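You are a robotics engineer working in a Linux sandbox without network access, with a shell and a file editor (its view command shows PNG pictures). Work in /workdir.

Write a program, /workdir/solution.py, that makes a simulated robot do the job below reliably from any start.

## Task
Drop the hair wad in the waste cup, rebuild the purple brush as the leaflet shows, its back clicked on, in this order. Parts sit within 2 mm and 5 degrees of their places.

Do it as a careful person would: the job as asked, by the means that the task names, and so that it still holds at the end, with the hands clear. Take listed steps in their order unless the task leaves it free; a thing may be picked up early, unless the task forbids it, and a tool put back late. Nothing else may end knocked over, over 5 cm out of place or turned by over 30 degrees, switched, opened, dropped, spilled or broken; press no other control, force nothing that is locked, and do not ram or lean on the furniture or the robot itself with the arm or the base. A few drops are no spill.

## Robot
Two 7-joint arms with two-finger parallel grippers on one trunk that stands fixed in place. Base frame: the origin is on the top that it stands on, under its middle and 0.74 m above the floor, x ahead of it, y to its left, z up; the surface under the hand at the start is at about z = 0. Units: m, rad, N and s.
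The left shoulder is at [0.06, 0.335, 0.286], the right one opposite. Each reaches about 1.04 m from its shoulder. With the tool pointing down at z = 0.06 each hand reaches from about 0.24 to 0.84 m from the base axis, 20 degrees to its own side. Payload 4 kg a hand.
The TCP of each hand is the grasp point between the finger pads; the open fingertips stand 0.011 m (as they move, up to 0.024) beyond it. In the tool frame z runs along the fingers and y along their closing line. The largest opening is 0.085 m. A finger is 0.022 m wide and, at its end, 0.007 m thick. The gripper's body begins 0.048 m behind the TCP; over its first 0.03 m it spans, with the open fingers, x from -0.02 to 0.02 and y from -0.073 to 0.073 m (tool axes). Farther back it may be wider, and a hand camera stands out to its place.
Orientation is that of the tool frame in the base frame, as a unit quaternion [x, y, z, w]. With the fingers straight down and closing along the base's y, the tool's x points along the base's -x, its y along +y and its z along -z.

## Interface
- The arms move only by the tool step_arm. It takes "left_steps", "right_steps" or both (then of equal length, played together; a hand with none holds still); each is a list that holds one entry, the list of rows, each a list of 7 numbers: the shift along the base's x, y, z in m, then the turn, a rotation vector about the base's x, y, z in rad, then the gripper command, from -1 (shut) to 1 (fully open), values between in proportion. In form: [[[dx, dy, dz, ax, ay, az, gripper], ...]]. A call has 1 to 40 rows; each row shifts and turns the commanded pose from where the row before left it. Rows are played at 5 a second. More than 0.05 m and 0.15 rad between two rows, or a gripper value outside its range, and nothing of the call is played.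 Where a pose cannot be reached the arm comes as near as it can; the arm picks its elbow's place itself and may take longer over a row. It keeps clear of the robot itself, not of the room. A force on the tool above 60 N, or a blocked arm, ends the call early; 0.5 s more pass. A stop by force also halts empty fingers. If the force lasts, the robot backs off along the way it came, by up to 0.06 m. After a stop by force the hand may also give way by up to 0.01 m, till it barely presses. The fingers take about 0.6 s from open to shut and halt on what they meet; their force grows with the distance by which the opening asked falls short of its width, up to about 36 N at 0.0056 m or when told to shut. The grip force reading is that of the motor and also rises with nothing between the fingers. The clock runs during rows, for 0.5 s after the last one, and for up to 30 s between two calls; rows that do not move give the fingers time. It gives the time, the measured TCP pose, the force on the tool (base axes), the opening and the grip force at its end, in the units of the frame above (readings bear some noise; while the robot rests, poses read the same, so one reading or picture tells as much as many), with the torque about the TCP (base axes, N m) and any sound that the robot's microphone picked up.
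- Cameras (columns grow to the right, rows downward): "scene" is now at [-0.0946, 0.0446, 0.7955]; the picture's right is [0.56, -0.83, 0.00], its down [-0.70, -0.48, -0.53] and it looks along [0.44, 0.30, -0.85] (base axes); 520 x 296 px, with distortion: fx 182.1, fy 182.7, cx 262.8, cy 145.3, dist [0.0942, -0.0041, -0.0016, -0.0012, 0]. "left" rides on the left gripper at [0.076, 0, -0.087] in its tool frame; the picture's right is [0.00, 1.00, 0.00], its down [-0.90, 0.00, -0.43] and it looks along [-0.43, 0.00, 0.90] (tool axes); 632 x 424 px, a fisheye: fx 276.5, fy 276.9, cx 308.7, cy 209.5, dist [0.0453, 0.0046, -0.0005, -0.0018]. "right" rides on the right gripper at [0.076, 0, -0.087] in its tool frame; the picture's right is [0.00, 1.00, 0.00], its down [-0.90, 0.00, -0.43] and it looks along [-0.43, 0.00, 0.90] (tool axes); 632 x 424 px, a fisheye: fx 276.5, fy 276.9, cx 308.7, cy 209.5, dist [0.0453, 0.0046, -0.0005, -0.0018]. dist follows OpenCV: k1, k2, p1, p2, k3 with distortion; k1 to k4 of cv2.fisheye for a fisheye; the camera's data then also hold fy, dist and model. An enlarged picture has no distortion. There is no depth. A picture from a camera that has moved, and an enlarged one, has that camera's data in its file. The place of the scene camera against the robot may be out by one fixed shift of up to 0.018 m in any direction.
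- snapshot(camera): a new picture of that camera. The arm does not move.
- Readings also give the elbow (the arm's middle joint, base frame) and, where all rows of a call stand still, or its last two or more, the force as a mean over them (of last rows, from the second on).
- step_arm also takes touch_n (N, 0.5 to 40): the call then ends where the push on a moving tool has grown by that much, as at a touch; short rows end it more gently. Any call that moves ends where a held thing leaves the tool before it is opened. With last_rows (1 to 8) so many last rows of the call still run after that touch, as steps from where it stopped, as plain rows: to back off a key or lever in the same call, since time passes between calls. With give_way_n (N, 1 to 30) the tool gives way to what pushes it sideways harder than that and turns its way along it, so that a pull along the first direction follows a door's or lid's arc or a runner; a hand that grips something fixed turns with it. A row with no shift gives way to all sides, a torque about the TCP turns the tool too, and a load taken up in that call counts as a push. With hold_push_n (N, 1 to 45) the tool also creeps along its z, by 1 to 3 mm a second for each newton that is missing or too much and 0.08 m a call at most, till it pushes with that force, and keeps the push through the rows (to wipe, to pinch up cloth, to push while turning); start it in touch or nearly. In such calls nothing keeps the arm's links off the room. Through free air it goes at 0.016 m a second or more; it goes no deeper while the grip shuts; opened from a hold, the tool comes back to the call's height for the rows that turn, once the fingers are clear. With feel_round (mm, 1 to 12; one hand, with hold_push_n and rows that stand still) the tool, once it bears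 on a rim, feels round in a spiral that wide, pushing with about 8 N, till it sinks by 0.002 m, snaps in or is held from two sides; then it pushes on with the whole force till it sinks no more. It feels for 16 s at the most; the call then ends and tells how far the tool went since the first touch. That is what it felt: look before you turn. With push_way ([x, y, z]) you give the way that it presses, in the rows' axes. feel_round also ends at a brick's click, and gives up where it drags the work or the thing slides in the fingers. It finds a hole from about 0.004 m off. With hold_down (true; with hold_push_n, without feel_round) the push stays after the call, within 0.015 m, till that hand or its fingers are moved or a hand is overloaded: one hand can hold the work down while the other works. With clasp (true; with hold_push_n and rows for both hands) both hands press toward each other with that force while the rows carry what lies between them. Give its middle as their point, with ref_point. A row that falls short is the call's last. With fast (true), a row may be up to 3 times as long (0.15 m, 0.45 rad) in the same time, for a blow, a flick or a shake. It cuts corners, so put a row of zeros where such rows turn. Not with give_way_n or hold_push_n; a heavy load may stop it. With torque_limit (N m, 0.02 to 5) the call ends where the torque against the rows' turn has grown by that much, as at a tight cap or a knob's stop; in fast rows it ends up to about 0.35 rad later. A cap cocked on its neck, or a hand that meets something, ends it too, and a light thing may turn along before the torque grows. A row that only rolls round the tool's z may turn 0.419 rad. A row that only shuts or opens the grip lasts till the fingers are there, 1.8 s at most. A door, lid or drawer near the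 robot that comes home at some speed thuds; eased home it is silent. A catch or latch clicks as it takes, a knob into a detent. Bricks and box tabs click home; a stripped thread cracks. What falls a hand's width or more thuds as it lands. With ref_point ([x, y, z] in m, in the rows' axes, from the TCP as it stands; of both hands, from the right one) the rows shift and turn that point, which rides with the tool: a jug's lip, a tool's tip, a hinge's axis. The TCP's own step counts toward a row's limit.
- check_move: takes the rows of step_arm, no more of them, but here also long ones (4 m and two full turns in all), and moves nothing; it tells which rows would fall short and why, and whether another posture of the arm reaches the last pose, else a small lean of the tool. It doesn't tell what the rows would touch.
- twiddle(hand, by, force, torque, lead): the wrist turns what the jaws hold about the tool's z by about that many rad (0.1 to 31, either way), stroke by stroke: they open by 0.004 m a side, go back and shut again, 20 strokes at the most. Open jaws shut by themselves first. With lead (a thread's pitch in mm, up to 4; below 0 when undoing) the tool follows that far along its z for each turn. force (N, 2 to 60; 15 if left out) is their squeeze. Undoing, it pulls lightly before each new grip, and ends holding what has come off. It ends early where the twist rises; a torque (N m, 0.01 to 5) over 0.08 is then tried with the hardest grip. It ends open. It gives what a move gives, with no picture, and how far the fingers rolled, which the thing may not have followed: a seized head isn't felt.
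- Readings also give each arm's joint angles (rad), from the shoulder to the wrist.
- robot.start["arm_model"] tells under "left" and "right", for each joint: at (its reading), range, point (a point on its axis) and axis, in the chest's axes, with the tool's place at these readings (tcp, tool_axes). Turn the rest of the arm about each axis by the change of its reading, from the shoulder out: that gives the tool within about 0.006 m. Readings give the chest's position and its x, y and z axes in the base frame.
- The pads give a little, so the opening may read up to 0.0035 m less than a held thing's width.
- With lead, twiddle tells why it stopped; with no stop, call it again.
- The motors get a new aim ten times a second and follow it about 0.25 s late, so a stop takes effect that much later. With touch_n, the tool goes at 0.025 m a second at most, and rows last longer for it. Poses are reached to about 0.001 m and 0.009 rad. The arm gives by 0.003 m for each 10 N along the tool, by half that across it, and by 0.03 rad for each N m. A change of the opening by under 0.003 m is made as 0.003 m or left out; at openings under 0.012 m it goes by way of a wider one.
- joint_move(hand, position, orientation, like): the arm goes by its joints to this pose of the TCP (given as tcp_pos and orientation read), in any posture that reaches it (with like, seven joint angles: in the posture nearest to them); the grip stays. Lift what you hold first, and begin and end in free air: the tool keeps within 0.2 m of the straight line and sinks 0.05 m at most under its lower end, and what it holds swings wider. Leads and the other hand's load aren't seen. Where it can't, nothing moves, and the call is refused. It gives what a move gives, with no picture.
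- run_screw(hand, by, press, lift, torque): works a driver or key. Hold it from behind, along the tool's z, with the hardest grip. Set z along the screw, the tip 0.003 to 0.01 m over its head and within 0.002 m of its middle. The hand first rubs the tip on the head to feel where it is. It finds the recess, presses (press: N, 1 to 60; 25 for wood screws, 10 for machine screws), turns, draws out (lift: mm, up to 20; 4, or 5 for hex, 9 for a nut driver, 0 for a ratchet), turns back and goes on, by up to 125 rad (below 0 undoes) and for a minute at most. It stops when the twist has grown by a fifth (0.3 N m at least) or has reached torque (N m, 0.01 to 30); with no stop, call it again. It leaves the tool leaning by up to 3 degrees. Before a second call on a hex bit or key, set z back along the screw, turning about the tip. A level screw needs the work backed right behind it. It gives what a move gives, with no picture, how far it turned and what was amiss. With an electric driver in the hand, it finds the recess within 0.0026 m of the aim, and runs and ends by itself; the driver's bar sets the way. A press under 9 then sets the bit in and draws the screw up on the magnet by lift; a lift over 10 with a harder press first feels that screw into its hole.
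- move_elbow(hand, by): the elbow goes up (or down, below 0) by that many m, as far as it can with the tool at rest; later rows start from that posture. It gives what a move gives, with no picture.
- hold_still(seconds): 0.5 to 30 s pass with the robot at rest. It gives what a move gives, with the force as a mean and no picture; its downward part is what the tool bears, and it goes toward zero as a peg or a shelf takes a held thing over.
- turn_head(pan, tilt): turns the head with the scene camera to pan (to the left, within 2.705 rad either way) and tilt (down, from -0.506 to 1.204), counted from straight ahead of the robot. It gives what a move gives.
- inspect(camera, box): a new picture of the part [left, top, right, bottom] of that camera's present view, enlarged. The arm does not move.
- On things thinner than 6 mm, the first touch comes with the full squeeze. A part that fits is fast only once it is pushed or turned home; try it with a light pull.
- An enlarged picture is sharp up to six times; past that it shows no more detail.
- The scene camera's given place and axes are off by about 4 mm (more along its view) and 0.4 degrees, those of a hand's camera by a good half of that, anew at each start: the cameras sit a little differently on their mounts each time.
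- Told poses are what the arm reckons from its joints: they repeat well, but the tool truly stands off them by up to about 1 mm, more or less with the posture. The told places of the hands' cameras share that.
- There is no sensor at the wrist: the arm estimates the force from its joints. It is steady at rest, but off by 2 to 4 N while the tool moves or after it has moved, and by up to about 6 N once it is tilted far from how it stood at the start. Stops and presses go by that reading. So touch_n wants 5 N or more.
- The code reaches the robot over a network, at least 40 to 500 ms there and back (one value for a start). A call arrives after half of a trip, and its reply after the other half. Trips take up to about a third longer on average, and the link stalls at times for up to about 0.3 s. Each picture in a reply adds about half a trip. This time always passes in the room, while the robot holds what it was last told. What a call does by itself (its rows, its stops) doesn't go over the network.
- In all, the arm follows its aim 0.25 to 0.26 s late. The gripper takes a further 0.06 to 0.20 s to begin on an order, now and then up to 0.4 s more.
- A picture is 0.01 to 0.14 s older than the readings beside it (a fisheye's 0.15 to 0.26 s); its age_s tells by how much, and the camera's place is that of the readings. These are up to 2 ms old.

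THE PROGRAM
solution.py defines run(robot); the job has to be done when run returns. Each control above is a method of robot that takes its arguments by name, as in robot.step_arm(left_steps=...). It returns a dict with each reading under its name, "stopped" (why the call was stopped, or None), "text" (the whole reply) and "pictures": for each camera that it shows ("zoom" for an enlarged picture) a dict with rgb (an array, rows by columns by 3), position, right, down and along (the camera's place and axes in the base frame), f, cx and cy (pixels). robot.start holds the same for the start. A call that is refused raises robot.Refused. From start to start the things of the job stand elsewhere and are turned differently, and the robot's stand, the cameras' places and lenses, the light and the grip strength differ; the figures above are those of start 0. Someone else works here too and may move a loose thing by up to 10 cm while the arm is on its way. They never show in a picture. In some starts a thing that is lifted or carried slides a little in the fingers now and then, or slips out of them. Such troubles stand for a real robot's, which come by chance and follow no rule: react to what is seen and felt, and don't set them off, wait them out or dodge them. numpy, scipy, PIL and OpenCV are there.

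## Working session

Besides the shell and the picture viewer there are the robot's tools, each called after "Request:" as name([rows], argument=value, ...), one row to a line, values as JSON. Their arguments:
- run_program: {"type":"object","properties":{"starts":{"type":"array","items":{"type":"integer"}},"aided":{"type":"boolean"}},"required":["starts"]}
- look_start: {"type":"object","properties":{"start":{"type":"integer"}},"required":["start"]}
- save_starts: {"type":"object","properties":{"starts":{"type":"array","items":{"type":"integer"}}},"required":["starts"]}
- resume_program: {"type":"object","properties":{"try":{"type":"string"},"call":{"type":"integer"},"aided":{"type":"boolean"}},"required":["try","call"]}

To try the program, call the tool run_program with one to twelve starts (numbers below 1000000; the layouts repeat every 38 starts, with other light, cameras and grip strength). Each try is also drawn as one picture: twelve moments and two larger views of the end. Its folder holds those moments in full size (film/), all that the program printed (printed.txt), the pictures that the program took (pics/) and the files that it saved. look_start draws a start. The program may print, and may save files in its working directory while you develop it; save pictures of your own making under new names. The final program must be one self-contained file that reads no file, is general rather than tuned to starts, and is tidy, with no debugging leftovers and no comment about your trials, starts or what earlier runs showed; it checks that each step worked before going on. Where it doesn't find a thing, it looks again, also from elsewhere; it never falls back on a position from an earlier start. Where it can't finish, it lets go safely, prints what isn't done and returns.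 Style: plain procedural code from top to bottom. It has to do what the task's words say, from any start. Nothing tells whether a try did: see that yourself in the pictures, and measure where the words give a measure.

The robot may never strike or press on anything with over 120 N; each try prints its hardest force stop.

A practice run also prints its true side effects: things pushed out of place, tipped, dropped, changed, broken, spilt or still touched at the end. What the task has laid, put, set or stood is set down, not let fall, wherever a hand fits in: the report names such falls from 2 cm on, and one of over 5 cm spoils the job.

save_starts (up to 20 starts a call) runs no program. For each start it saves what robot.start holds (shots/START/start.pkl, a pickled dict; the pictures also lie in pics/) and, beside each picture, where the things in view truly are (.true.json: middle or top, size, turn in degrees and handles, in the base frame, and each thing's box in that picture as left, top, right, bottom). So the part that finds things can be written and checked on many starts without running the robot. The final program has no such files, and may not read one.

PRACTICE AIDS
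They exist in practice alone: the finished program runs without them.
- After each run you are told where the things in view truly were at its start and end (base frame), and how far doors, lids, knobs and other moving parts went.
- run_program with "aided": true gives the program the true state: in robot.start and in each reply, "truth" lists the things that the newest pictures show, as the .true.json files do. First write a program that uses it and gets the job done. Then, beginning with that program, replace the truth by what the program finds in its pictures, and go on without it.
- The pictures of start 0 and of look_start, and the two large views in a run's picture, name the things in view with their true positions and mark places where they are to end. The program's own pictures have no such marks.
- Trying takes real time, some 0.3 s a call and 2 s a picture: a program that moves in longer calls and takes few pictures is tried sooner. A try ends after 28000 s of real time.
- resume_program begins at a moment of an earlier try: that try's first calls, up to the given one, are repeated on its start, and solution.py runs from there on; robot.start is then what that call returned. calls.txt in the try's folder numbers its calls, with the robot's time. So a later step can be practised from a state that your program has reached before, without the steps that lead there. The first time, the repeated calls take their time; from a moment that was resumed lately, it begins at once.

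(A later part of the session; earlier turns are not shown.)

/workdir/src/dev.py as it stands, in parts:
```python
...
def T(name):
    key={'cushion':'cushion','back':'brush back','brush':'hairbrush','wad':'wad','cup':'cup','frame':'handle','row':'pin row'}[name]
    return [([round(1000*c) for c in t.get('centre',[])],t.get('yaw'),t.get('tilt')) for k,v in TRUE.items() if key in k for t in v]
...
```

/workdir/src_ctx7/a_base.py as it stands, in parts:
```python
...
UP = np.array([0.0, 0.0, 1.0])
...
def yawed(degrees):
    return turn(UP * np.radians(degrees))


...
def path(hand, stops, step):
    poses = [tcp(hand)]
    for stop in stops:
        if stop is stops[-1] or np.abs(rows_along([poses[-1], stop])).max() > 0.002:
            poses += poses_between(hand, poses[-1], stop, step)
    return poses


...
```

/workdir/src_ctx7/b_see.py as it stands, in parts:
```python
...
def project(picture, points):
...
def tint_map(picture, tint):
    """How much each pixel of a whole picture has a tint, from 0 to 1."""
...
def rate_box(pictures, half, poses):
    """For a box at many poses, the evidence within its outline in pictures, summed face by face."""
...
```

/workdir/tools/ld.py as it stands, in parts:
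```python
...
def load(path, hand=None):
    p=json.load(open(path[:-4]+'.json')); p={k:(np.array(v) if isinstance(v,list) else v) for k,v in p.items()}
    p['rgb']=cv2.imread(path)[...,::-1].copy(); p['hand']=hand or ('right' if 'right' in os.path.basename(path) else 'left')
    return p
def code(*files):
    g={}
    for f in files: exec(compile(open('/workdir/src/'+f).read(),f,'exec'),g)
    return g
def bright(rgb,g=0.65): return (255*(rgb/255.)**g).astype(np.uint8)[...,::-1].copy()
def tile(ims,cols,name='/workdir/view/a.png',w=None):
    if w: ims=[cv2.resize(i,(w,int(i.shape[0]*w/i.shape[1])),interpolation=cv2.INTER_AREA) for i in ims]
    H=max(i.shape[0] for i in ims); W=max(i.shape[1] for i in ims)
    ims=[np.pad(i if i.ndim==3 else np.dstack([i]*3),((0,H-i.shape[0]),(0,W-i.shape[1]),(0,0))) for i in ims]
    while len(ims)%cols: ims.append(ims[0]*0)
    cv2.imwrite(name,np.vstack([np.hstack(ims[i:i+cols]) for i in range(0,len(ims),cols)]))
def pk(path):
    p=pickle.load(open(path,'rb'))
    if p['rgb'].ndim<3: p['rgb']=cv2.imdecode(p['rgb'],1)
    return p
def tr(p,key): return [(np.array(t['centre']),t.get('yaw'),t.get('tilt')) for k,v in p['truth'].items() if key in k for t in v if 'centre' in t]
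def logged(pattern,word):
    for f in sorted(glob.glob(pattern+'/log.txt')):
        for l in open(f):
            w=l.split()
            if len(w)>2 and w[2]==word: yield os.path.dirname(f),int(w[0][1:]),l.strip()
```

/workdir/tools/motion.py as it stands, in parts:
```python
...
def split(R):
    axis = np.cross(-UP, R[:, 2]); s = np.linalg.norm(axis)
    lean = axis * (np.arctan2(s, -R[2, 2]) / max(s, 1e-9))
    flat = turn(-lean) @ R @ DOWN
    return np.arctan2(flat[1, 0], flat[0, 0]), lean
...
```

Request:
run_program(starts=[0,2,4,10,12,16,22,25], aided=true)

```text
start 0: the program ran to its end; ended at 526 s after 271 calls; force stops 0; side effects: none; picture: runs/034_start0/film.png
truly, at the start (base frame, m): hair wad middle [0.373, 0.615, 0.051], turned 0.0 degrees; waste cup top [0.33, 0.723, 0.016], turned -90.0 degrees; red brush cushion middle [0.198, 0.26, 0.02], turned 165.0 degrees; pin row middle [0.352, 0.505, 0.027], turned 0.0 degrees; pin row middle [0.352, 0.463, 0.027], turned 0.0 degrees; pin row middle [0.352, 0.421, 0.027], turned 0.0 degrees; pin row middle [0.352, 0.379, 0.027], turned 0.0 degrees; pin row middle [0.352, 0.337, 0.027], turned 0.0 degrees; pin row middle [0.352, 0.295, 0.027], turned 0.0 degrees; pin row middle [0.352, 0.253, 0.027], turned 0.0 degrees; pin row middle [0.352, 0.211, 0.027], turned 0.0 degrees; pin row middle [0.352, 0.169, 0.027], turned 0.0 degrees; pin row middle [0.352, 0.127, 0.027], turned 0.0 degrees; purple brush back middle [0.211, 0.145, 0.019], turned -118.0 degrees; hairbrush middle [0.3, 0.615, 0.029], turned 0.0 degrees; brush leaflet middle [0.578, 0.422, 0.133], turned -91.0 degrees
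truly, at the end (base frame, m): hair wad middle [0.331, 0.726, 0.026], turned -3.0 degrees; waste cup top [0.33, 0.723, 0.016], turned -90.0 degrees; red brush cushion middle [0.198, 0.26, 0.02], turned 165.0 degrees; pin row middle [0.352, 0.505, 0.027], turned 0.0 degrees; pin row middle [0.352, 0.463, 0.027], turned 0.0 degrees; pin row middle [0.352, 0.421, 0.027], turned 0.0 degrees; pin row middle [0.352, 0.379, 0.027], turned 0.0 degrees; pin row middle [0.352, 0.337, 0.027], turned 0.0 degrees; pin row middle [0.352, 0.295, 0.027], turned 0.0 degrees; pin row middle [0.352, 0.253, 0.027], turned 0.0 degrees; pin row middle [0.352, 0.211, 0.027], turned 0.0 degrees; pin row middle [0.352, 0.169, 0.027], turned 0.0 degrees; pin row middle [0.352, 0.127, 0.027], turned 0.0 degrees; purple brush back middle [0.211, 0.145, 0.019], turned -118.0 degrees; hairbrush middle [0.3, 0.617, 0.029], turned 0.0 degrees; waste cup middle [0.33, 0.723, 0.042], turned -90.0 degrees
bin_wad: injected drop
bin_wad: the left hand missed its grip
bin_wad: the left hand missed its grip
bin_wad: the left hand missed its grip
return_brush: injected drop
ok True

start 2: the program ran to its end; ended at 484 s after 268 calls; force stops 0; side effects: none; picture: runs/034_start2/film.png
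truly, at the start (base frame, m): hair wad middle [0.423, 0.665, 0.051], turned 0.0 degrees; waste cup top [0.38, 0.773, 0.016], turned -90.0 degrees; red brush cushion middle [0.389, 0.09, 0.014], turned 91.0 degrees; pin row middle [0.402, 0.555, 0.027], turned 0.0 degrees; pin row middle [0.402, 0.513, 0.027], turned 0.0 degrees; pin row middle [0.402, 0.471, 0.027], turned 0.0 degrees; pin row middle [0.402, 0.429, 0.027], turned 0.0 degrees; pin row middle [0.402, 0.387, 0.027], turned 0.0 degrees; pin row middle [0.402, 0.345, 0.027], turned 0.0 degrees; pin row middle [0.402, 0.303, 0.027], turned 0.0 degrees; pin row middle [0.402, 0.261, 0.027], turned 0.0 degrees; pin row middle [0.402, 0.219, 0.027], turned 0.0 degrees; pin row middle [0.402, 0.177, 0.027], turned 0.0 degrees; purple brush back middle [0.275, 0.144, 0.019], turned -92.0 degrees; brush leaflet middle [0.598, 0.564, 0.133], turned -87.0 degrees; purple brush handle middle [0.295, 0.455, 0.043], turned -90.0 degrees
truly, at the end (base frame, m): hair wad middle [0.317, 0.705, 0.023], turned 10.0 degrees; waste cup top [0.38, 0.773, 0.016], turned -90.0 degrees; red brush cushion middle [0.389, 0.09, 0.014], turned 91.0 degrees; pin row middle [0.402, 0.555, 0.027], turned 0.0 degrees; pin row middle [0.402, 0.513, 0.027], turned 0.0 degrees; pin row middle [0.402, 0.471, 0.027], turned 0.0 degrees; pin row middle [0.402, 0.429, 0.027], turned 0.0 degrees; pin row middle [0.402, 0.387, 0.027], turned 0.0 degrees; pin row middle [0.402, 0.345, 0.027], turned 0.0 degrees; pin row middle [0.402, 0.303, 0.027], turned 0.0 degrees; pin row middle [0.402, 0.26, 0.027], turned 0.0 degrees; pin row middle [0.402, 0.219, 0.027], turned 0.0 degrees; pin row middle [0.402, 0.177, 0.027], turned 0.0 degrees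; purple brush back middle [0.275, 0.144, 0.019], turned -92.0 degrees; purple brush handle middle [0.295, 0.455, 0.043], turned -90.0 degrees; brush board middle [0.35, 0.475, 0.023], turned -90.0 degrees
strip_brush: injected drop
bin_wad: injected drop
bin_wad: no room to grip the wad
bin_wad: no room to grip the wad
bin_wad: no room to grip the wad
bin_wad: no room to grip the wad
bin_wad: no room to grip the wad
bin_wad: the left hand missed its grip
bin_wad: no room to grip the wad
ok False

start 4: the program ran to its end; ended at 577 s after 320 calls; force stops 0; side effects: none; picture: runs/034_start4/film.png
truly, at the start (base frame, m): hair wad middle [0.373, 0.615, 0.051], turned 0.0 degrees; waste cup top [0.33, 0.723, 0.016], turned -90.0 degrees; red brush cushion middle [0.178, 0.258, 0.02], turned 28.0 degrees; pin row middle [0.352, 0.505, 0.027], turned 0.0 degrees; pin row middle [0.352, 0.463, 0.027], turned 0.0 degrees; pin row middle [0.352, 0.421, 0.027], turned 0.0 degrees; pin row middle [0.352, 0.379, 0.027], turned 0.0 degrees; pin row middle [0.352, 0.337, 0.027], turned 0.0 degrees; pin row middle [0.352, 0.295, 0.027], turned 0.0 degrees; pin row middle [0.352, 0.253, 0.027], turned 0.0 degrees; pin row middle [0.352, 0.211, 0.027], turned 0.0 degrees; pin row middle [0.352, 0.169, 0.027], turned 0.0 degrees; pin row middle [0.352, 0.127, 0.027], turned 0.0 degrees; purple brush back middle [0.153, 0.129, 0.015], turned 159.0 degrees; brush leaflet middle [0.583, 0.478, 0.133], turned -89.0 degrees; waste cup middle [0.33, 0.723, 0.042], turned -90.0 degrees
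truly, at the end (base frame, m): hair wad middle [0.342, 0.037, 0.011], turned 37.0 degrees; red brush cushion middle [0.178, 0.258, 0.02], turned 28.0 degrees; pin row middle [0.352, 0.505, 0.027], turned 0.0 degrees; pin row middle [0.352, 0.463, 0.027], turned 0.0 degrees; pin row middle [0.352, 0.421, 0.027], turned 0.0 degrees; pin row middle [0.352, 0.379, 0.027], turned 0.0 degrees; pin row middle [0.352, 0.337, 0.027], turned 0.0 degrees; pin row middle [0.352, 0.295, 0.027], turned 0.0 degrees; pin row middle [0.352, 0.253, 0.027], turned 0.0 degrees; pin row middle [0.352, 0.211, 0.027], turned 0.0 degrees; pin row middle [0.352, 0.169, 0.027], turned 0.0 degrees; pin row middle [0.352, 0.127, 0.027], turned 0.0 degrees; purple brush back middle [0.153, 0.129, 0.015], turned 159.0 degrees; brush board middle [0.3, 0.425, 0.023], turned -90.0 degrees; brush leaflet middle [0.583, 0.478, 0.133], turned -89.0 degrees; purple brush handle middle [0.245, 0.405, 0.043], turned -90.0 degrees
strip_brush: injected drop
bin_wad: injected drop
bin_wad: the left hand missed its grip
bin_wad: the left hand missed its grip
bin_wad: the left hand missed its grip
bin_wad: the wad did not come up
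bin_wad: the left hand missed its grip
bin_wad: the wad did not come up
bin_wad: the left hand missed its grip
ok False

start 10: the program ran to its end; ended at 583 s after 302 calls; force stops 0; side effects: none; picture: runs/034_start10/film.png
truly, at the start (base frame, m): hair wad middle [0.423, 0.615, 0.051], turned 0.0 degrees; waste cup top [0.38, 0.723, 0.016], turned -90.0 degrees; red brush cushion middle [0.224, 0.217, 0.018], turned 100.0 degrees; pin row middle [0.402, 0.505, 0.027], turned 0.0 degrees; pin row middle [0.402, 0.463, 0.027], turned 0.0 degrees; pin row middle [0.402, 0.421, 0.027], turned 0.0 degrees; pin row middle [0.402, 0.379, 0.027], turned 0.0 degrees; pin row middle [0.402, 0.337, 0.027], turned 0.0 degrees; pin row middle [0.402, 0.295, 0.027], turned 0.0 degrees; pin row middle [0.402, 0.253, 0.027], turned 0.0 degrees; pin row middle [0.402, 0.211, 0.027], turned 0.0 degrees; pin row middle [0.402, 0.169, 0.027], turned 0.0 degrees; pin row middle [0.402, 0.127, 0.027], turned 0.0 degrees; purple brush back middle [0.255, 0.1, 0.019], turned 140.0 degrees; purple brush handle middle [0.295, 0.405, 0.043], turned -90.0 degrees; brush board middle [0.35, 0.425, 0.023], turned -90.0 degrees
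truly, at the end (base frame, m): hair wad middle [0.362, 0.048, 0.011], turned 9.0 degrees; red brush cushion middle [0.224, 0.217, 0.018], turned 100.0 degrees; pin row middle [0.402, 0.506, 0.027], turned 0.0 degrees; pin row middle [0.402, 0.464, 0.027], turned 0.0 degrees; pin row middle [0.402, 0.422, 0.027], turned 0.0 degrees; pin row middle [0.402, 0.38, 0.027], turned 0.0 degrees; pin row middle [0.402, 0.338, 0.027], turned 0.0 degrees; pin row middle [0.402, 0.296, 0.027], turned 0.0 degrees; pin row middle [0.402, 0.254, 0.027], turned 0.0 degrees; pin row middle [0.402, 0.212, 0.027], turned 0.0 degrees; pin row middle [0.402, 0.17, 0.027], turned 0.0 degrees; pin row middle [0.402, 0.128, 0.027], turned 0.0 degrees; purple brush back middle [0.249, 0.085, 0.015], turned 153.0 degrees; brush board middle [0.35, 0.426, 0.023], turned -90.0 degrees; purple brush handle middle [0.295, 0.406, 0.043], turned -90.0 degrees; yellow t-shirt middle [0.203, -0.135, 0.035], its own corners (two of the hem, then the upper outer ends) [[0.123, -0.129, 0.002], [0.202, -0.109, 0.001], [0.221, -0.233, 0.001], [0.143, -0.062, 0.003]], the middle of its top edge [0.296, -0.187, 0.002], 18% lying open
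strip_brush: injected drop
bin_wad: injected drop
bin_wad: the left hand missed its grip
bin_wad: the left hand missed its grip
bin_wad: no room to grip the wad
bin_wad: the left hand missed its grip
bin_wad: no room to grip the wad
bin_wad: the left hand missed its grip
bin_wad: the left hand missed its grip
ok False

start 12: the program ran to its end; ended at 352 s after 178 calls; force stops 0; side effects: none; picture: runs/034_start12/film.png
truly, at the start (base frame, m): hair wad middle [0.373, 0.615, 0.051], turned 0.0 degrees; waste cup top [0.33, 0.723, 0.016], turned -90.0 degrees; red brush cushion middle [0.249, 0.259, 0.02], turned 79.0 degrees; pin row middle [0.352, 0.505, 0.027], turned 0.0 degrees; pin row middle [0.352, 0.463, 0.027], turned 0.0 degrees; pin row middle [0.352, 0.421, 0.027], turned 0.0 degrees; pin row middle [0.352, 0.379, 0.027], turned 0.0 degrees; pin row middle [0.352, 0.337, 0.027], turned 0.0 degrees; pin row middle [0.352, 0.295, 0.027], turned 0.0 degrees; pin row middle [0.352, 0.253, 0.027], turned 0.0 degrees; pin row middle [0.352, 0.211, 0.027], turned 0.0 degrees; pin row middle [0.352, 0.169, 0.027], turned 0.0 degrees; pin row middle [0.352, 0.127, 0.027], turned 0.0 degrees; purple brush back middle [0.207, 0.1, 0.019], turned -51.0 degrees; purple brush handle middle [0.245, 0.405, 0.043], turned -90.0 degrees; brush board middle [0.3, 0.425, 0.023], turned -90.0 degrees
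truly, at the end (base frame, m): hair wad middle [0.331, 0.726, 0.026], turned 22.0 degrees; waste cup top [0.33, 0.728, 0.016], turned -90.0 degrees; red brush cushion middle [0.251, 0.265, 0.02], turned 79.0 degrees; pin row middle [0.353, 0.511, 0.027], turned 0.0 degrees; pin row middle [0.353, 0.469, 0.027], turned 0.0 degrees; pin row middle [0.353, 0.427, 0.027], turned 0.0 degrees; pin row middle [0.353, 0.385, 0.027], turned 0.0 degrees; pin row middle [0.353, 0.343, 0.027], turned 0.0 degrees; pin row middle [0.353, 0.301, 0.027], turned 0.0 degrees; pin row middle [0.354, 0.259, 0.027], turned 0.0 degrees; pin row middle [0.354, 0.217, 0.027], turned 0.0 degrees; pin row middle [0.354, 0.175, 0.027], turned 0.0 degrees; pin row middle [0.354, 0.133, 0.027], turned 0.0 degrees; purple brush back middle [0.209, 0.106, 0.019], turned -51.0 degrees; hairbrush middle [0.3, 0.614, 0.029], turned 0.0 degrees; waste cup middle [0.33, 0.728, 0.042], turned -90.0 degrees
strip_brush: injected drop
bin_wad: injected drop
ok True

start 16: the program ran to its end; ended at 310 s after 176 calls; force stops 0; side effects: none; picture: runs/034_start16/film.png
truly, at the start (base frame, m): hair wad middle [0.373, 0.615, 0.051], turned 0.0 degrees; waste cup top [0.33, 0.723, 0.016], turned -90.0 degrees; red brush cushion middle [0.309, 0.076, 0.02], turned -14.0 degrees; pin row middle [0.352, 0.505, 0.027], turned 0.0 degrees; pin row middle [0.352, 0.463, 0.027], turned 0.0 degrees; pin row middle [0.352, 0.421, 0.027], turned 0.0 degrees; pin row middle [0.352, 0.379, 0.027], turned 0.0 degrees; pin row middle [0.352, 0.337, 0.027], turned 0.0 degrees; pin row middle [0.352, 0.295, 0.027], turned 0.0 degrees; pin row middle [0.352, 0.253, 0.027], turned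 0.0 degrees; pin row middle [0.352, 0.211, 0.027], turned 0.0 degrees; pin row middle [0.352, 0.169, 0.027], turned 0.0 degrees; pin row middle [0.352, 0.127, 0.027], turned 0.0 degrees; purple brush back middle [0.184, 0.074, 0.015], turned -118.0 degrees; brush leaflet middle [0.591, 0.437, 0.133], turned -88.0 degrees; brush board middle [0.3, 0.425, 0.023], turned -90.0 degrees
truly, at the end (base frame, m): hair wad middle [0.331, 0.723, 0.026], turned 177.0 degrees; waste cup top [0.33, 0.723, 0.016], turned -90.0 degrees; red brush cushion middle [0.296, 0.069, 0.017], turned 0.0 degrees; pin row middle [0.352, 0.505, 0.027], turned 0.0 degrees; pin row middle [0.352, 0.463, 0.027], turned 0.0 degrees; pin row middle [0.352, 0.421, 0.027], turned 0.0 degrees; pin row middle [0.352, 0.379, 0.027], turned 0.0 degrees; pin row middle [0.352, 0.337, 0.027], turned 0.0 degrees; pin row middle [0.352, 0.295, 0.027], turned 0.0 degrees; pin row middle [0.352, 0.253, 0.027], turned 0.0 degrees; pin row middle [0.352, 0.211, 0.027], turned 0.0 degrees; pin row middle [0.352, 0.169, 0.027], turned 0.0 degrees; pin row middle [0.352, 0.127, 0.027], turned 0.0 degrees; purple brush back middle [0.184, 0.074, 0.015], turned -118.0 degrees; hairbrush middle [0.3, 0.614, 0.029], turned 0.0 degrees; waste cup middle [0.33, 0.723, 0.042], turned -90.0 degrees
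strip_brush: injected drop
bin_wad: injected drop
ok True

start 22: the program ran to its end; ended at 310 s after 171 calls; force stops 0; side effects: none; picture: runs/034_start22/film.png
truly, at the start (base frame, m): hair wad middle [0.446, 0.564, 0.051], turned 11.0 degrees; waste cup top [0.38, 0.673, 0.016], turned -90.0 degrees; red brush cushion middle [0.302, 0.148, 0.02], turned -103.0 degrees; pin row middle [0.402, 0.455, 0.027], turned 0.0 degrees; pin row middle [0.402, 0.413, 0.027], turned 0.0 degrees; pin row middle [0.402, 0.371, 0.027], turned 0.0 degrees; pin row middle [0.402, 0.329, 0.027], turned 0.0 degrees; pin row middle [0.402, 0.287, 0.027], turned 0.0 degrees; pin row middle [0.402, 0.245, 0.027], turned 0.0 degrees; pin row middle [0.402, 0.203, 0.027], turned 0.0 degrees; pin row middle [0.402, 0.161, 0.027], turned 0.0 degrees; pin row middle [0.402, 0.119, 0.027], turned 0.0 degrees; pin row middle [0.402, 0.077, 0.027], turned 0.0 degrees; purple brush back middle [0.233, 0.029, 0.015], turned -18.0 degrees; hairbrush middle [0.375, 0.55, 0.029], turned 11.0 degrees; purple brush handle middle [0.295, 0.355, 0.043], turned -90.0 degrees
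truly, at the end (base frame, m): hair wad middle [0.38, 0.678, 0.026], turned 10.0 degrees; waste cup top [0.381, 0.675, 0.016], turned -90.0 degrees; red brush cushion middle [0.303, 0.15, 0.02], turned -103.0 degrees; pin row middle [0.403, 0.457, 0.027], turned 0.0 degrees; pin row middle [0.403, 0.416, 0.027], turned 0.0 degrees; pin row middle [0.403, 0.373, 0.027], turned 0.0 degrees; pin row middle [0.403, 0.332, 0.027], turned 0.0 degrees; pin row middle [0.403, 0.29, 0.027], turned 0.0 degrees; pin row middle [0.403, 0.248, 0.027], turned 0.0 degrees; pin row middle [0.403, 0.206, 0.027], turned 0.0 degrees; pin row middle [0.403, 0.163, 0.027], turned 0.0 degrees; pin row middle [0.402, 0.121, 0.027], turned 0.0 degrees; pin row middle [0.402, 0.08, 0.027], turned 0.0 degrees; purple brush back middle [0.233, 0.03, 0.015], turned -17.0 degrees; waste cup middle [0.381, 0.675, 0.042], turned -90.0 degrees; hairbrush middle [0.374, 0.549, 0.029], turned 14.0 degrees
bin_wad: injected drop
return_brush: injected drop
ok True

start 25: the program ran to its end; ended at 505 s after 286 calls; force stops 0; side effects: none; picture: runs/034_start25/film.png
truly, at the start (base frame, m): hair wad middle [0.291, 0.578, 0.051], turned 179.0 degrees; waste cup top [0.33, 0.723, 0.016], turned -90.0 degrees; red brush cushion middle [0.164, 0.223, 0.017], turned 23.0 degrees; pin row middle [0.352, 0.505, 0.027], turned 0.0 degrees; pin row middle [0.352, 0.463, 0.027], turned 0.0 degrees; pin row middle [0.352, 0.421, 0.027], turned 0.0 degrees; pin row middle [0.352, 0.379, 0.027], turned 0.0 degrees; pin row middle [0.352, 0.337, 0.027], turned 0.0 degrees; pin row middle [0.352, 0.295, 0.027], turned 0.0 degrees; pin row middle [0.352, 0.253, 0.027],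 turned 0.0 degrees; pin row middle [0.352, 0.211, 0.027], turned 0.0 degrees; pin row middle [0.352, 0.169, 0.027], turned 0.0 degrees; pin row middle [0.352, 0.127, 0.027], turned 0.0 degrees; purple brush back middle [0.202, 0.126, 0.019], turned -175.0 degrees; hairbrush middle [0.363, 0.576, 0.029], turned 179.0 degrees; waste cup middle [0.33, 0.723, 0.042], turned -90.0 degrees
truly, at the end (base frame, m): hair wad middle [0.329, 0.722, 0.027], turned 3.0 degrees; waste cup top [0.33, 0.723, 0.016], turned -90.0 degrees; red brush cushion middle [0.164, 0.223, 0.017], turned 23.0 degrees; pin row middle [0.352, 0.505, 0.027], turned 0.0 degrees; pin row middle [0.352, 0.463, 0.027], turned 0.0 degrees; pin row middle [0.352, 0.421, 0.027], turned 0.0 degrees; pin row middle [0.352, 0.379, 0.027], turned 0.0 degrees; pin row middle [0.352, 0.337, 0.027], turned 0.0 degrees; pin row middle [0.352, 0.295, 0.027], turned 0.0 degrees; pin row middle [0.352, 0.253, 0.027], turned 0.0 degrees; pin row middle [0.352, 0.211, 0.027], turned 0.0 degrees; pin row middle [0.352, 0.169, 0.027], turned 0.0 degrees; pin row middle [0.352, 0.127, 0.027], turned 0.0 degrees; purple brush back middle [0.202, 0.126, 0.019], turned -175.0 degrees; hairbrush middle [0.363, 0.574, 0.029], turned 178.0 degrees; waste cup middle [0.33, 0.723, 0.042], turned -90.0 degrees
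strip_brush: injected drop
strip_brush: the left hand missed its grip
bin_wad: injected drop
bin_wad: the left hand missed its grip
bin_wad: the left hand missed its grip
bin_wad: the left hand missed its grip
ok True
```

```bash
cd /workdir; for s in 0 2 4 10 12 16 22 25; do echo == $s; grep "locate\|INJECT wad\|SETBACK in close_on" runs/034_start$s/log.txt | cut -c1-220; done; cat tools/t20.py
```

```text
== 0
#63 t0 INJECT wad 0.3 [294.2 193.5 150.8] y-0.3 t180.0
#99 t176 locate wad [293.9 57.0 7.8] y-175.1 t32.7 T[([296, 58, 12], 2.0, 160)]
#106 SETBACK in close_on the left hand missed its grip [(102, 0.0696, 0.0751, 0.2515, 0.0504, False), (103, 0.0304, 0.0751, 0.2515, 0.0504, False), (104, 0.0351, 0.0127, 0.2515, 0.0504, False)]
#133 t252 locate wad [269.2 27.6 7.5] y9.2 t22.3 T[([269, 27, 10], 5.0, 170)]
#140 SETBACK in close_on the left hand missed its grip [(136, 0.0636, 0.0607, 0.2515, 0.0504, False), (137, 0.023, 0.0607, 0.2515, 0.0504, False), (138, 0.0243, 0.0156, 0.2515, 0.0504, False)]
#163 t320 locate wad [251.3 46.1 9.3] y-8.3 t22.5 T[([250, 44, 10], -15.0, 171)]
#170 SETBACK in close_on the left hand missed its grip [(166, 0.0771, 0.0751, 0.2515, 0.0504, False), (167, 0.0365, 0.0751, 0.2515, 0.0504, False), (168, 0.0413, 0.0125, 0.2515, 0.0504, False)]
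#194 t386 locate wad [242.4 40.4 8.0] y-22.7 t19.6 T[([240, 41, 10], -25.0, 170)]
== 2
#83 t0 INJECT wad 0.88 [313.5 778.0 199.0] y0.2 t179.2
#120 t196 locate wad [319.3 700.6 12.9] y-180.0 t31.7 T[([319, 701, 23], 0.0, 3)]
#143 t246 locate wad [318.6 700.6 11.5] y-5.6 t12.7 T[([319, 701, 23], 0.0, 3)]
#166 t284 locate wad [318.2 700.3 14.5] y-6.6 t38.1 T[([319, 701, 23], 0.0, 3)]
#189 t322 locate wad [318.1 700.9 14.0] y-0.4 t37.9 T[([319, 701, 23], 0.0, 3)]
#212 t360 locate wad [317.1 701.9 13.0] y-4.7 t33.8 T[([319, 701, 23], 0.0, 3)]
#235 t398 locate wad [317.6 701.8 12.7] y177.9 t35.5 T[([319, 701, 23], 0.0, 3)]
#243 SETBACK in close_on the left hand missed its grip [(238, 0.0808, 0.0612, 0.2482, 0.0504, False), (240, 0.0441, 0.0612, 0.2482, 0.0504, False), (241, 0.0479, 0.0264, 0.2482, 0.0504, False)]
#267 t466 locate wad [319.4 704.7 14.8] y-166.7 t33.0 T[([317, 705, 23], 10.0, 2)]
== 4
#85 t0 INJECT wad 0.12 [300.2 35.8 138.9] y0.1 t179.7
#120 t182 locate wad [369.3 21.1 0.5] y15.7 t26.1 T[([368, 22, 11], 21.0, 2)]
#127 SETBACK in close_on the left hand missed its grip [(123, 0.0682, 0.0752, 0.2508, 0.0505, False), (124, 0.0287, 0.0752, 0.2508, 0.0505, False), (125, 0.0357, 0.036, 0.2508, 0.0505, False)]
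#150 t238 locate wad [365.3 19.3 -1.4] y20.9 t25.7 T[([365, 20, 11], 27.0, 2)]
#158 SETBACK in close_on the left hand missed its grip [(153, 0.0658, 0.0752, 0.2508, 0.0505, False), (155, 0.027, 0.0752, 0.2508, 0.0505, False), (156, 0.0348, 0.0367, 0.2508, 0.0505, False)]
#182 t306 locate wad [359.3 27.7 2.4] y-150.7 t23.1 T[([357, 26, 11], 30.0, 2)]
#189 SETBACK in close_on the left hand missed its grip [(185, 0.0728, 0.0752, 0.2508, 0.0505, False), (186, 0.0325, 0.0747, 0.2508, 0.0505, False), (187, 0.0382, 0.0, 0.2508, 0.0505, False)]
#212 t360 locate wad [347.9 25.1 1.8] y38.8 t19.6 T[([346, 24, 11], 38.0, 3)]
#247 t424 locate wad [349.6 36.5 0.2] y-154.4 t23.3 T[([347, 35, 11], 25.0, 2)]
#254 SETBACK in close_on the left hand missed its grip [(250, 0.0694, 0.0752, 0.2508, 0.0505, False), (251, 0.0313, 0.0752, 0.2508, 0.0505, False), (252, 0.0383, 0.0, 0.2508, 0.0505, True)]
#277 t483 locate wad [338.5 34.1 2.0] y-140.5 t20.9 T[([336, 34, 11], 39.0, 3)]
#312 t546 locate wad [346.2 38.3 -0.2] y-152.8 t24.3 T[([344, 38, 11], 29.0, 2)]
#319 SETBACK in close_on the left hand missed its grip [(315, 0.0674, 0.0752, 0.2508, 0.0505, False), (316, 0.029, 0.0752, 0.2508, 0.0505, False), (317, 0.0335, 0.0305, 0.2508, 0.0505, False)]
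== 10
#85 t0 INJECT wad 0.2 [347.8 74.0 142.6] y-0.1 t179.7
#120 t196 locate wad [377.2 50.6 1.4] y-2.0 t31.0 T[([375, 48, 11], -7.0, 2)]
#127 SETBACK in close_on the left hand missed its grip [(123, 0.0648, 0.0752, 0.2514, 0.0504, False), (124, 0.0257, 0.0752, 0.2514, 0.0504, False), (125, 0.0331, 0.0356, 0.2514, 0.0504, False)]
#150 t256 locate wad [375.1 50.4 1.0] y179.4 t29.2 T[([372, 50, 11], 4.0, 2)]
#158 SETBACK in close_on the left hand missed its grip [(154, 0.0689, 0.0752, 0.2514, 0.0504, False), (155, 0.0319, 0.0752, 0.2514, 0.0504, False), (156, 0.0352, 0.0304, 0.2514, 0.0504, False)]
#183 t327 locate wad [370.3 52.6 -0.7] y-0.0 t27.2 T[([369, 51, 11], 5.0, 3)]
#207 t375 locate wad [369.2 51.4 1.4] y177.6 t28.6 T[([369, 51, 11], 5.0, 3)]
#214 SETBACK in close_on the left hand missed its grip [(210, 0.0667, 0.0752, 0.2514, 0.0504, False), (211, 0.0319, 0.0752, 0.2514, 0.0504, False), (212, 0.036, 0.0312, 0.2514, 0.0504, False)]
#238 t436 locate wad [370.5 51.6 -0.9] y179.9 t30.9 T[([367, 51, 11], 5.0, 2)]
#263 t486 locate wad [370.4 51.8 -0.2] y1.2 t29.9 T[([367, 51, 11], 5.0, 2)]
#270 SETBACK in close_on the left hand missed its grip [(266, 0.0639, 0.0752, 0.2514, 0.0504, False), (267, 0.0261, 0.0752, 0.2514, 0.0504, False), (268, 0.0325, 0.036, 0.2514, 0.0504, False)]
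#293 t545 locate wad [365.8 51.6 0.0] y0.4 t30.1 T[([363, 51, 11], 4.0, 2)]
#301 SETBACK in close_on the left hand missed its grip [(297, 0.0663, 0.0752, 0.2514, 0.0504, False), (298, 0.0306, 0.0752, 0.2514, 0.0504, False), (299, 0.0341, 0.03, 0.2514, 0.0504, False)]
== 12
#90 t0 INJECT wad 0.36 [288.3 268.6 156.9] y0.3 t179.7
#125 t243 locate wad [313.2 158.6 21.7] y178.9 t80.4 T[([309, 157, 35], -6.0, 62)]
== 16
#85 t0 INJECT wad 0.35 [289.9 233.8 154.2] y0.1 t179.8
#121 t205 locate wad [308.5 143.9 23.1] y2.3 t69.6 T[([307, 142, 30], 5.0, 126)]
== 22
#64 t0 INJECT wad 0.52 [332.5 368.6 170.6] y-0.2 t180.0
#94 t172 locate wad [350.9 273.3 26.1] y-0.2 t74.3 T[([352, 271, 36], 3.0, 64)]
== 25
#63 SETBACK in close_on the left hand missed its grip [(59, 0.1078, 0.0499, 0.2502, 0.0853, False), (60, 0.0674, 0.0499, 0.2502, 0.0853, False), (61, 0.0673, 0.0325, 0.2501, 0.0853, False)]
#114 t0 INJECT wad 0.53 [276.9 420.3 171.1] y-0.0 t179.7
#144 t255 locate wad [287.2 356.7 26.5] y9.6 t69.5 T[([287, 357, 48], 0.0, 55)]
#150 SETBACK in close_on the left hand missed its grip [(146, 0.1379, 0.0335, 0.2503, 0.0504, False), (147, 0.0866, 0.0335, 0.2503, 0.0504, False), (148, 0.0591, 0.0335, 0.2503, 0.0504, True)]
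#173 t304 locate wad [287.0 354.2 30.1] y3.0 t69.6 T[([284, 355, 47], 6.0, 50)]
#179 SETBACK in close_on the left hand missed its grip [(175, 0.1394, 0.0333, 0.2503, 0.0504, False), (176, 0.0902, 0.0333, 0.2503, 0.0504, False), (177, 0.0701, 0.0333, 0.2503, 0.0504, True)]
#202 t352 locate wad [278.3 366.5 31.3] y158.3 t78.3 T[([281, 364, 47], -9.0, 48)]
#208 SETBACK in close_on the left hand missed its grip [(204, 0.1388, 0.0473, 0.2503, 0.0504, False), (205, 0.104, 0.0473, 0.2503, 0.0504, False), (206, 0.075, 0.0473, 0.2503, 0.0504, True)]
#231 t408 locate wad [278.8 362.7 27.3] y173.5 t48.3 T[([279, 364, 44], -10.0, 41)]
import sys,time; sys.path.insert(0,'/workdir/tools')
from ld import *
globals().update(code('a_base.py','b_see.py','b2_comb.py','c_plan.py'))
cases=[('026_start2','wad',[114,118,122]),('026_start37','wad',[93,97,101]),('026_start25','wad',[134,138,142]),('026_start17','wad',[129,133,136]),('025_start2','wad',[138,142,146]),
 ('027_start13','cushion',[36,40,50]),('027_start11','cushion',[39,43,51]),('027_start3','cushion',[42,46,55])]
if len(sys.argv)>1:
    cases=[]
    for d,n,l in logged('runs/'+sys.argv[1],'locate'):
        ns=sorted(int(os.path.basename(f)[1:-4]) for f in glob.glob(d+'/p*.pkl')); cases.append((d[5:],l.split()[3],[m for m in ns if m<=n][-3:]))
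    cases=[cases[int(i)] for i in sys.argv[2:]] or cases
ims=[]
for d,name,ns in cases:
    ps=[pk(f'runs/{d}/p{n:03d}.pkl') for n in ns]; SEEN.update(ps[-1]['seen']); T=tr(ps[-1],{'back':'brush back'}.get(name,name))[0]; near=np.r_[T[0][:2]+0.008,0.03]
    t0=time.time(); pose=loose_box(ps,name,near)
    print(d,ns[-1],name,'%.1fs'%(time.time()-t0),np.round((pose[0]-T[0])*1000,1),'yaw %.0f'%((yaw_of(pose[1])-T[1]+90)%180-90),'tilt %.0f'%tilt_of(pose[1]),T[2])
    for p in (ps+ps)[:3]:
        im=bright(p['rgb']); c=block(HALF[name],2).reshape(2,2,3,3)[:,:,::2].reshape(-1,3); q=project(p,at(pose,c)); u,v=np.clip(np.int32(q.mean(0)),100,[530,324])
        im=cv2.resize(im[v-100:v+100,u-100:u+100],(320,320),interpolation=cv2.INTER_CUBIC); q=(q-[u-100,v-100]+.5)*1.6-.5
        for i in range(8):
            for j in range(i):
                if np.sum(c[i]!=c[j])==1: cv2.line(im,tuple(np.int32(q[i]*16)),tuple(np.int32(q[j]*16)),(0,255,0),1,cv2.LINE_AA,4)
        ims.append(im)
tile(ims,6,w=240)
```

```bash
cd /workdir; cat tools/ld.py; python3 tools/t20.py '034*' 0 4 11 18 25 26 27 28
```

```text
import sys, json, glob, pickle, os
import numpy as np, cv2
def load(path, hand=None):
    p=json.load(open(path[:-4]+'.json')); p={k:(np.array(v) if isinstance(v,list) else v) for k,v in p.items()}
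    p['rgb']=cv2.imread(path)[...,::-1].copy(); p['hand']=hand or ('right' if 'right' in os.path.basename(path) else 'left')
    return p
def code(*files):
    g={}
    for f in files: exec(compile(open('/workdir/src/'+f).read(),f,'exec'),g)
    return g
def bright(rgb,g=0.65): return (255*(rgb/255.)**g).astype(np.uint8)[...,::-1].copy()
def tile(ims,cols,name='/workdir/view/a.png',w=None):
    if w: ims=[cv2.resize(i,(w,int(i.shape[0]*w/i.shape[1])),interpolation=cv2.INTER_AREA) for i in ims]
    H=max(i.shape[0] for i in ims); W=max(i.shape[1] for i in ims)
    ims=[np.pad(i if i.ndim==3 else np.dstack([i]*3),((0,H-i.shape[0]),(0,W-i.shape[1]),(0,0))) for i in ims]
    while len(ims)%cols: ims.append(ims[0]*0)
    cv2.imwrite(name,np.vstack([np.hstack(ims[i:i+cols]) for i in range(0,len(ims),cols)]))
def pk(path):
    p=pickle.load(open(path,'rb'))
    if p['rgb'].ndim<3: p['rgb']=cv2.imdecode(p['rgb'],1)
    return p
def tr(p,key): return [(np.array(t['centre']),t.get('yaw'),t.get('tilt')) for k,v in p['truth'].items() if key in k for t in v if 'centre' in t]
def logged(pattern,word):
    for f in sorted(glob.glob(pattern+'/log.txt')):
        for l in open(f):
            w=l.split()
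            if len(w)>2 and w[2]==word: yield os.path.dirname(f),int(w[0][1:]),l.strip()
034_start0 99 wad 4.3s [-2.2 -1.  -4.3] yaw 3 tilt 33 160
034_start10 120 wad 4.7s [ 2.3  2.5 -9.5] yaw 5 tilt 31 2
034_start12 125 wad 4.3s [  4.2   1.5 -13.3] yaw 5 tilt 80 62
034_start2 235 wad 4.8s [ -1.3   0.8 -10.1] yaw -2 tilt 36 3
034_start4 120 wad 4.3s [  1.3  -1.  -10.4] yaw -5 tilt 26 2
034_start4 150 wad 4.6s [  0.5  -0.8 -12.3] yaw -6 tilt 26 2
034_start4 182 wad 4.7s [ 2.2  1.6 -8.7] yaw -1 tilt 23 2
034_start4 212 wad 3.9s [ 2.1  0.8 -9.2] yaw 1 tilt 19 3
```

View /workdir/view/a.png

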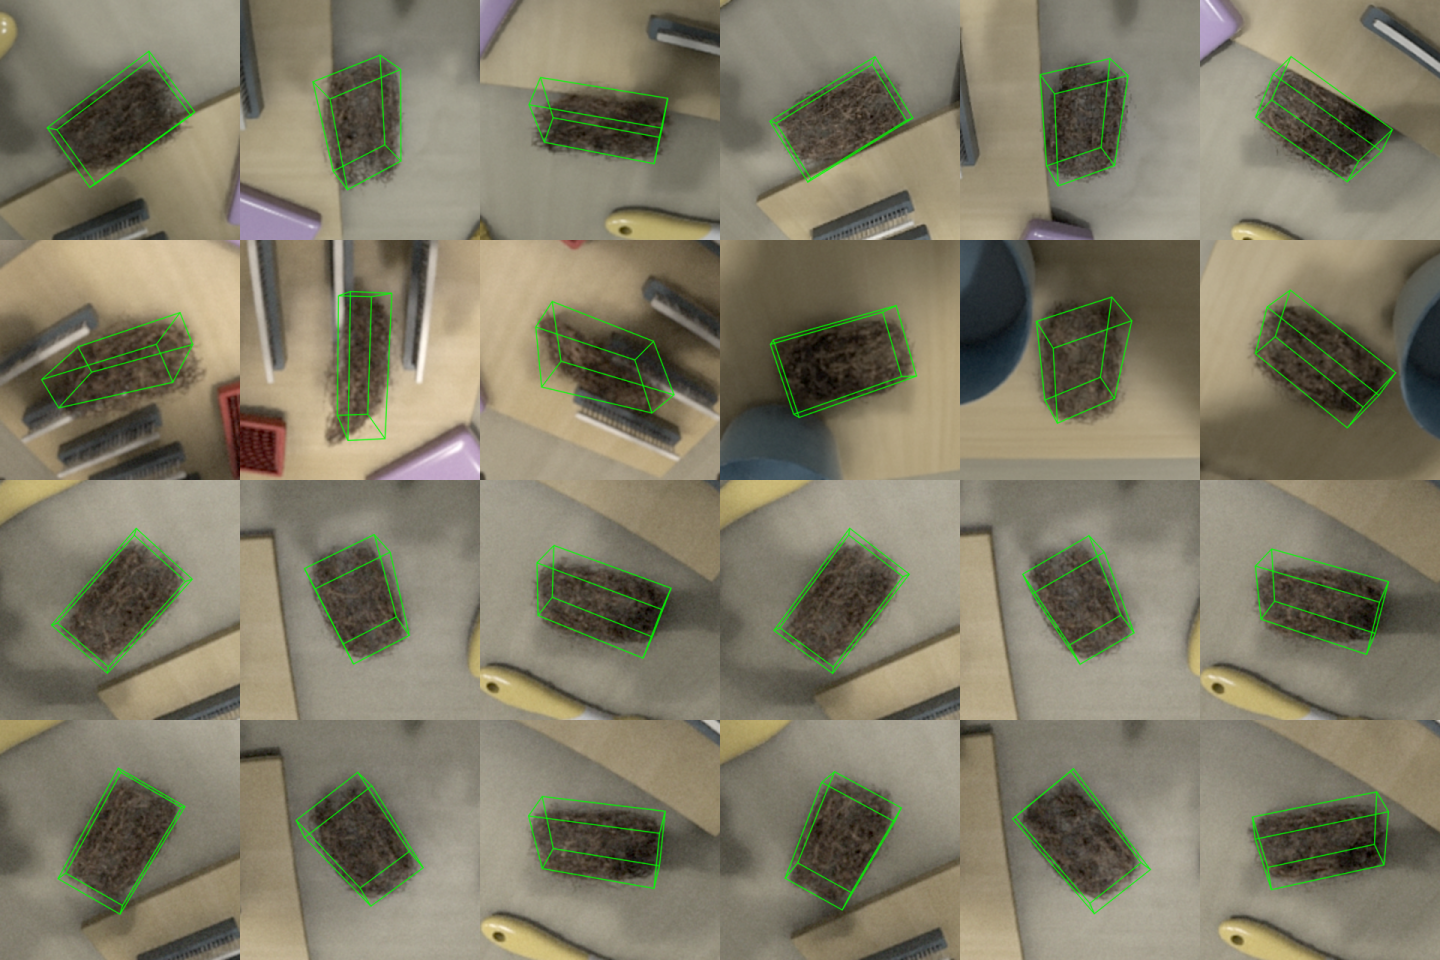

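```bash
cd /workdir; cat > tools/t21.py <<'E'
import sys,time; sys.path.insert(0,'/workdir/tools')
from ld import *
globals().update(code('a_base.py','b_see.py','b2_comb.py','c_plan.py'))
cases=[]
for d,n,l in logged('runs/034*','locate'):
    ns=sorted(int(os.path.basename(f)[1:-4]) for f in glob.glob(d+'/p*.pkl')); cases.append((d[5:],l.split()[3],[m for m in ns if m<=n][-3:]))
print([(i,c[0][4:],c[2][-1]) for i,c in enumerate(cases)])
for i in [1,4,13,18,25,28]:
    d,name,ns=cases[i]
    ps=[pk(f'runs/{d}/p{n:03d}.pkl') for n in ns]; T=tr(ps[-1],'wad')[0]
    maps=[dict(p,evidence=gaussian_filter(tint_map(p,'hair'),2)-0.4) for p in ps]
    best=[]
    for hx,hy,hz in product((0.035,0.038,0.041),(0.018,0.020,0.022,0.024),(0.002,0.004,0.006,0.009)):
        dz=np.arange(-10,11)*0.001
        poses=(T[0]+dz[:,None]*UP,np.array([yawed(T[1])]*21))
        s=rate_box(maps,(hx,hy,hz),poses)*hx*hy*hz*1e4
        best.append((s.max(),hx,hy,hz,dz[s.argmax()]))
    print(d,ns[-1],T[2],np.round(sorted(best)[::-1][:3],3).tolist())
E
python3 tools/t21.py; python3 - <<'E'
import json
for t in json.load(open('/workdir/shots/0/pics/000_left.true.json')):
    if 'wad' in t['name'] or 'hairbrush' in t['name']: print(t)
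E
```

```text
[(0, 'start0', 99), (1, 'start0', 133), (2, 'start0', 163), (3, 'start0', 194), (4, 'start10', 120), (5, 'start10', 150), (6, 'start10', 183), (7, 'start10', 207), (8, 'start10', 238), (9, 'start10', 263), (10, 'start10', 293), (11, 'start12', 125), (12, 'start16', 121), (13, 'start2', 120), (14, 'start2', 143), (15, 'start2', 166), (16, 'start2', 189), (17, 'start2', 212), (18, 'start2', 235), (19, 'start2', 267), (20, 'start22', 94), (21, 'start25', 144), (22, 'start25', 173), (23, 'start25', 202), (24, 'start25', 231), (25, 'start4', 120), (26, 'start4', 150), (27, 'start4', 182), (28, 'start4', 212), (29, 'start4', 247), (30, 'start4', 277), (31, 'start4', 312)]
034_start0 133 170 [[246.887, 0.038, 0.022, 0.009, -0.002], [245.543, 0.038, 0.02, 0.009, -0.001], [245.334, 0.035, 0.022, 0.009, -0.002]]
034_start10 120 2 [[227.714, 0.041, 0.024, 0.002, -0.008], [227.587, 0.038, 0.024, 0.002, -0.007], [226.756, 0.038, 0.024, 0.004, -0.008]]
034_start2 120 3 [[224.25, 0.041, 0.022, 0.002, -0.008], [223.765, 0.041, 0.024, 0.002, -0.009], [223.283, 0.041, 0.022, 0.004, -0.008]]
034_start2 235 3 [[197.693, 0.041, 0.022, 0.002, -0.008], [195.693, 0.041, 0.022, 0.004, -0.008], [194.597, 0.041, 0.024, 0.002, -0.009]]
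034_start4 120 2 [[230.619, 0.038, 0.022, 0.002, -0.008], [229.731, 0.038, 0.022, 0.004, -0.007], [226.791, 0.035, 0.022, 0.004, -0.006]]
034_start4 212 3 [[262.296, 0.041, 0.022, 0.004, -0.008], [261.195, 0.041, 0.022, 0.002, -0.008], [261.161, 0.041, 0.022, 0.006, -0.008]]Traceback (most recent call last):
  File "<stdin>", line 3, in <module>
TypeError: string indices must be integers, not 'str'
```

```bash
cd /workdir; python3 - <<'E'
import json,sys
sys.path.insert(0,'tools')
from ld import *
globals().update(code('a_base.py','b_see.py','b2_comb.py','c_plan.py'))
d=json.load(open('/workdir/shots/0/pics/000_left.true.json'))
print([t for t in (d['things'] if 'things' in d else list(d.values())[0]) if 'wad' in str(t)])
ims=[]
for d,n in [('034_start12',125),('034_start16',121),('034_start22',94),('034_start25',144)]:
    ns=sorted(int(os.path.basename(f)[1:-4]) for f in glob.glob('runs/'+d+'/p*.pkl')); 
    for m in [m for m in ns if m<=n][-3:]:
        p=pk(f'runs/{d}/p{m:03d}.pkl'); T=tr(p,'wad')[0]; u,v=np.int32(project(p,T[0]))
        ims.append(cv2.resize(bright(p['rgb'])[max(v-80,0):v+80,u-80:u+80],(400,400),interpolation=cv2.INTER_CUBIC))
    print([t for k,v in p['truth'].items() if 'wad' in k for t in v])
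tile(ims,3)
E
```

```text
[{'name': 'hair wad', 'centre': [0.373, 0.615, 0.051], 'size': [0.083, 0.049, 0.021], 'yaw': 0.0, 'tilt': 0, 'foot_top_z': [0.04, 0.061], 'box': [365, 113, 409, 176]}]
[{'name': 'hair wad', 'centre': [0.309, 0.157, 0.035], 'size': [0.083, 0.049, 0.021], 'yaw': -6.0, 'tilt': 62, 'foot_top_z': [0.005, 0.065]}]
[{'name': 'hair wad', 'centre': [0.307, 0.142, 0.03], 'size': [0.083, 0.049, 0.021], 'yaw': 5.0, 'tilt': 126, 'foot_top_z': [0.004, 0.057]}]
[{'name': 'hair wad', 'centre': [0.352, 0.271, 0.036], 'size': [0.083, 0.049, 0.021], 'yaw': 3.0, 'tilt': 64, 'foot_top_z': [0.006, 0.065]}]
[{'name': 'hair wad', 'centre': [0.287, 0.357, 0.048], 'size': [0.083, 0.049, 0.021], 'yaw': 0.0, 'tilt': 55, 'foot_top_z': [0.003, 0.093]}]
```

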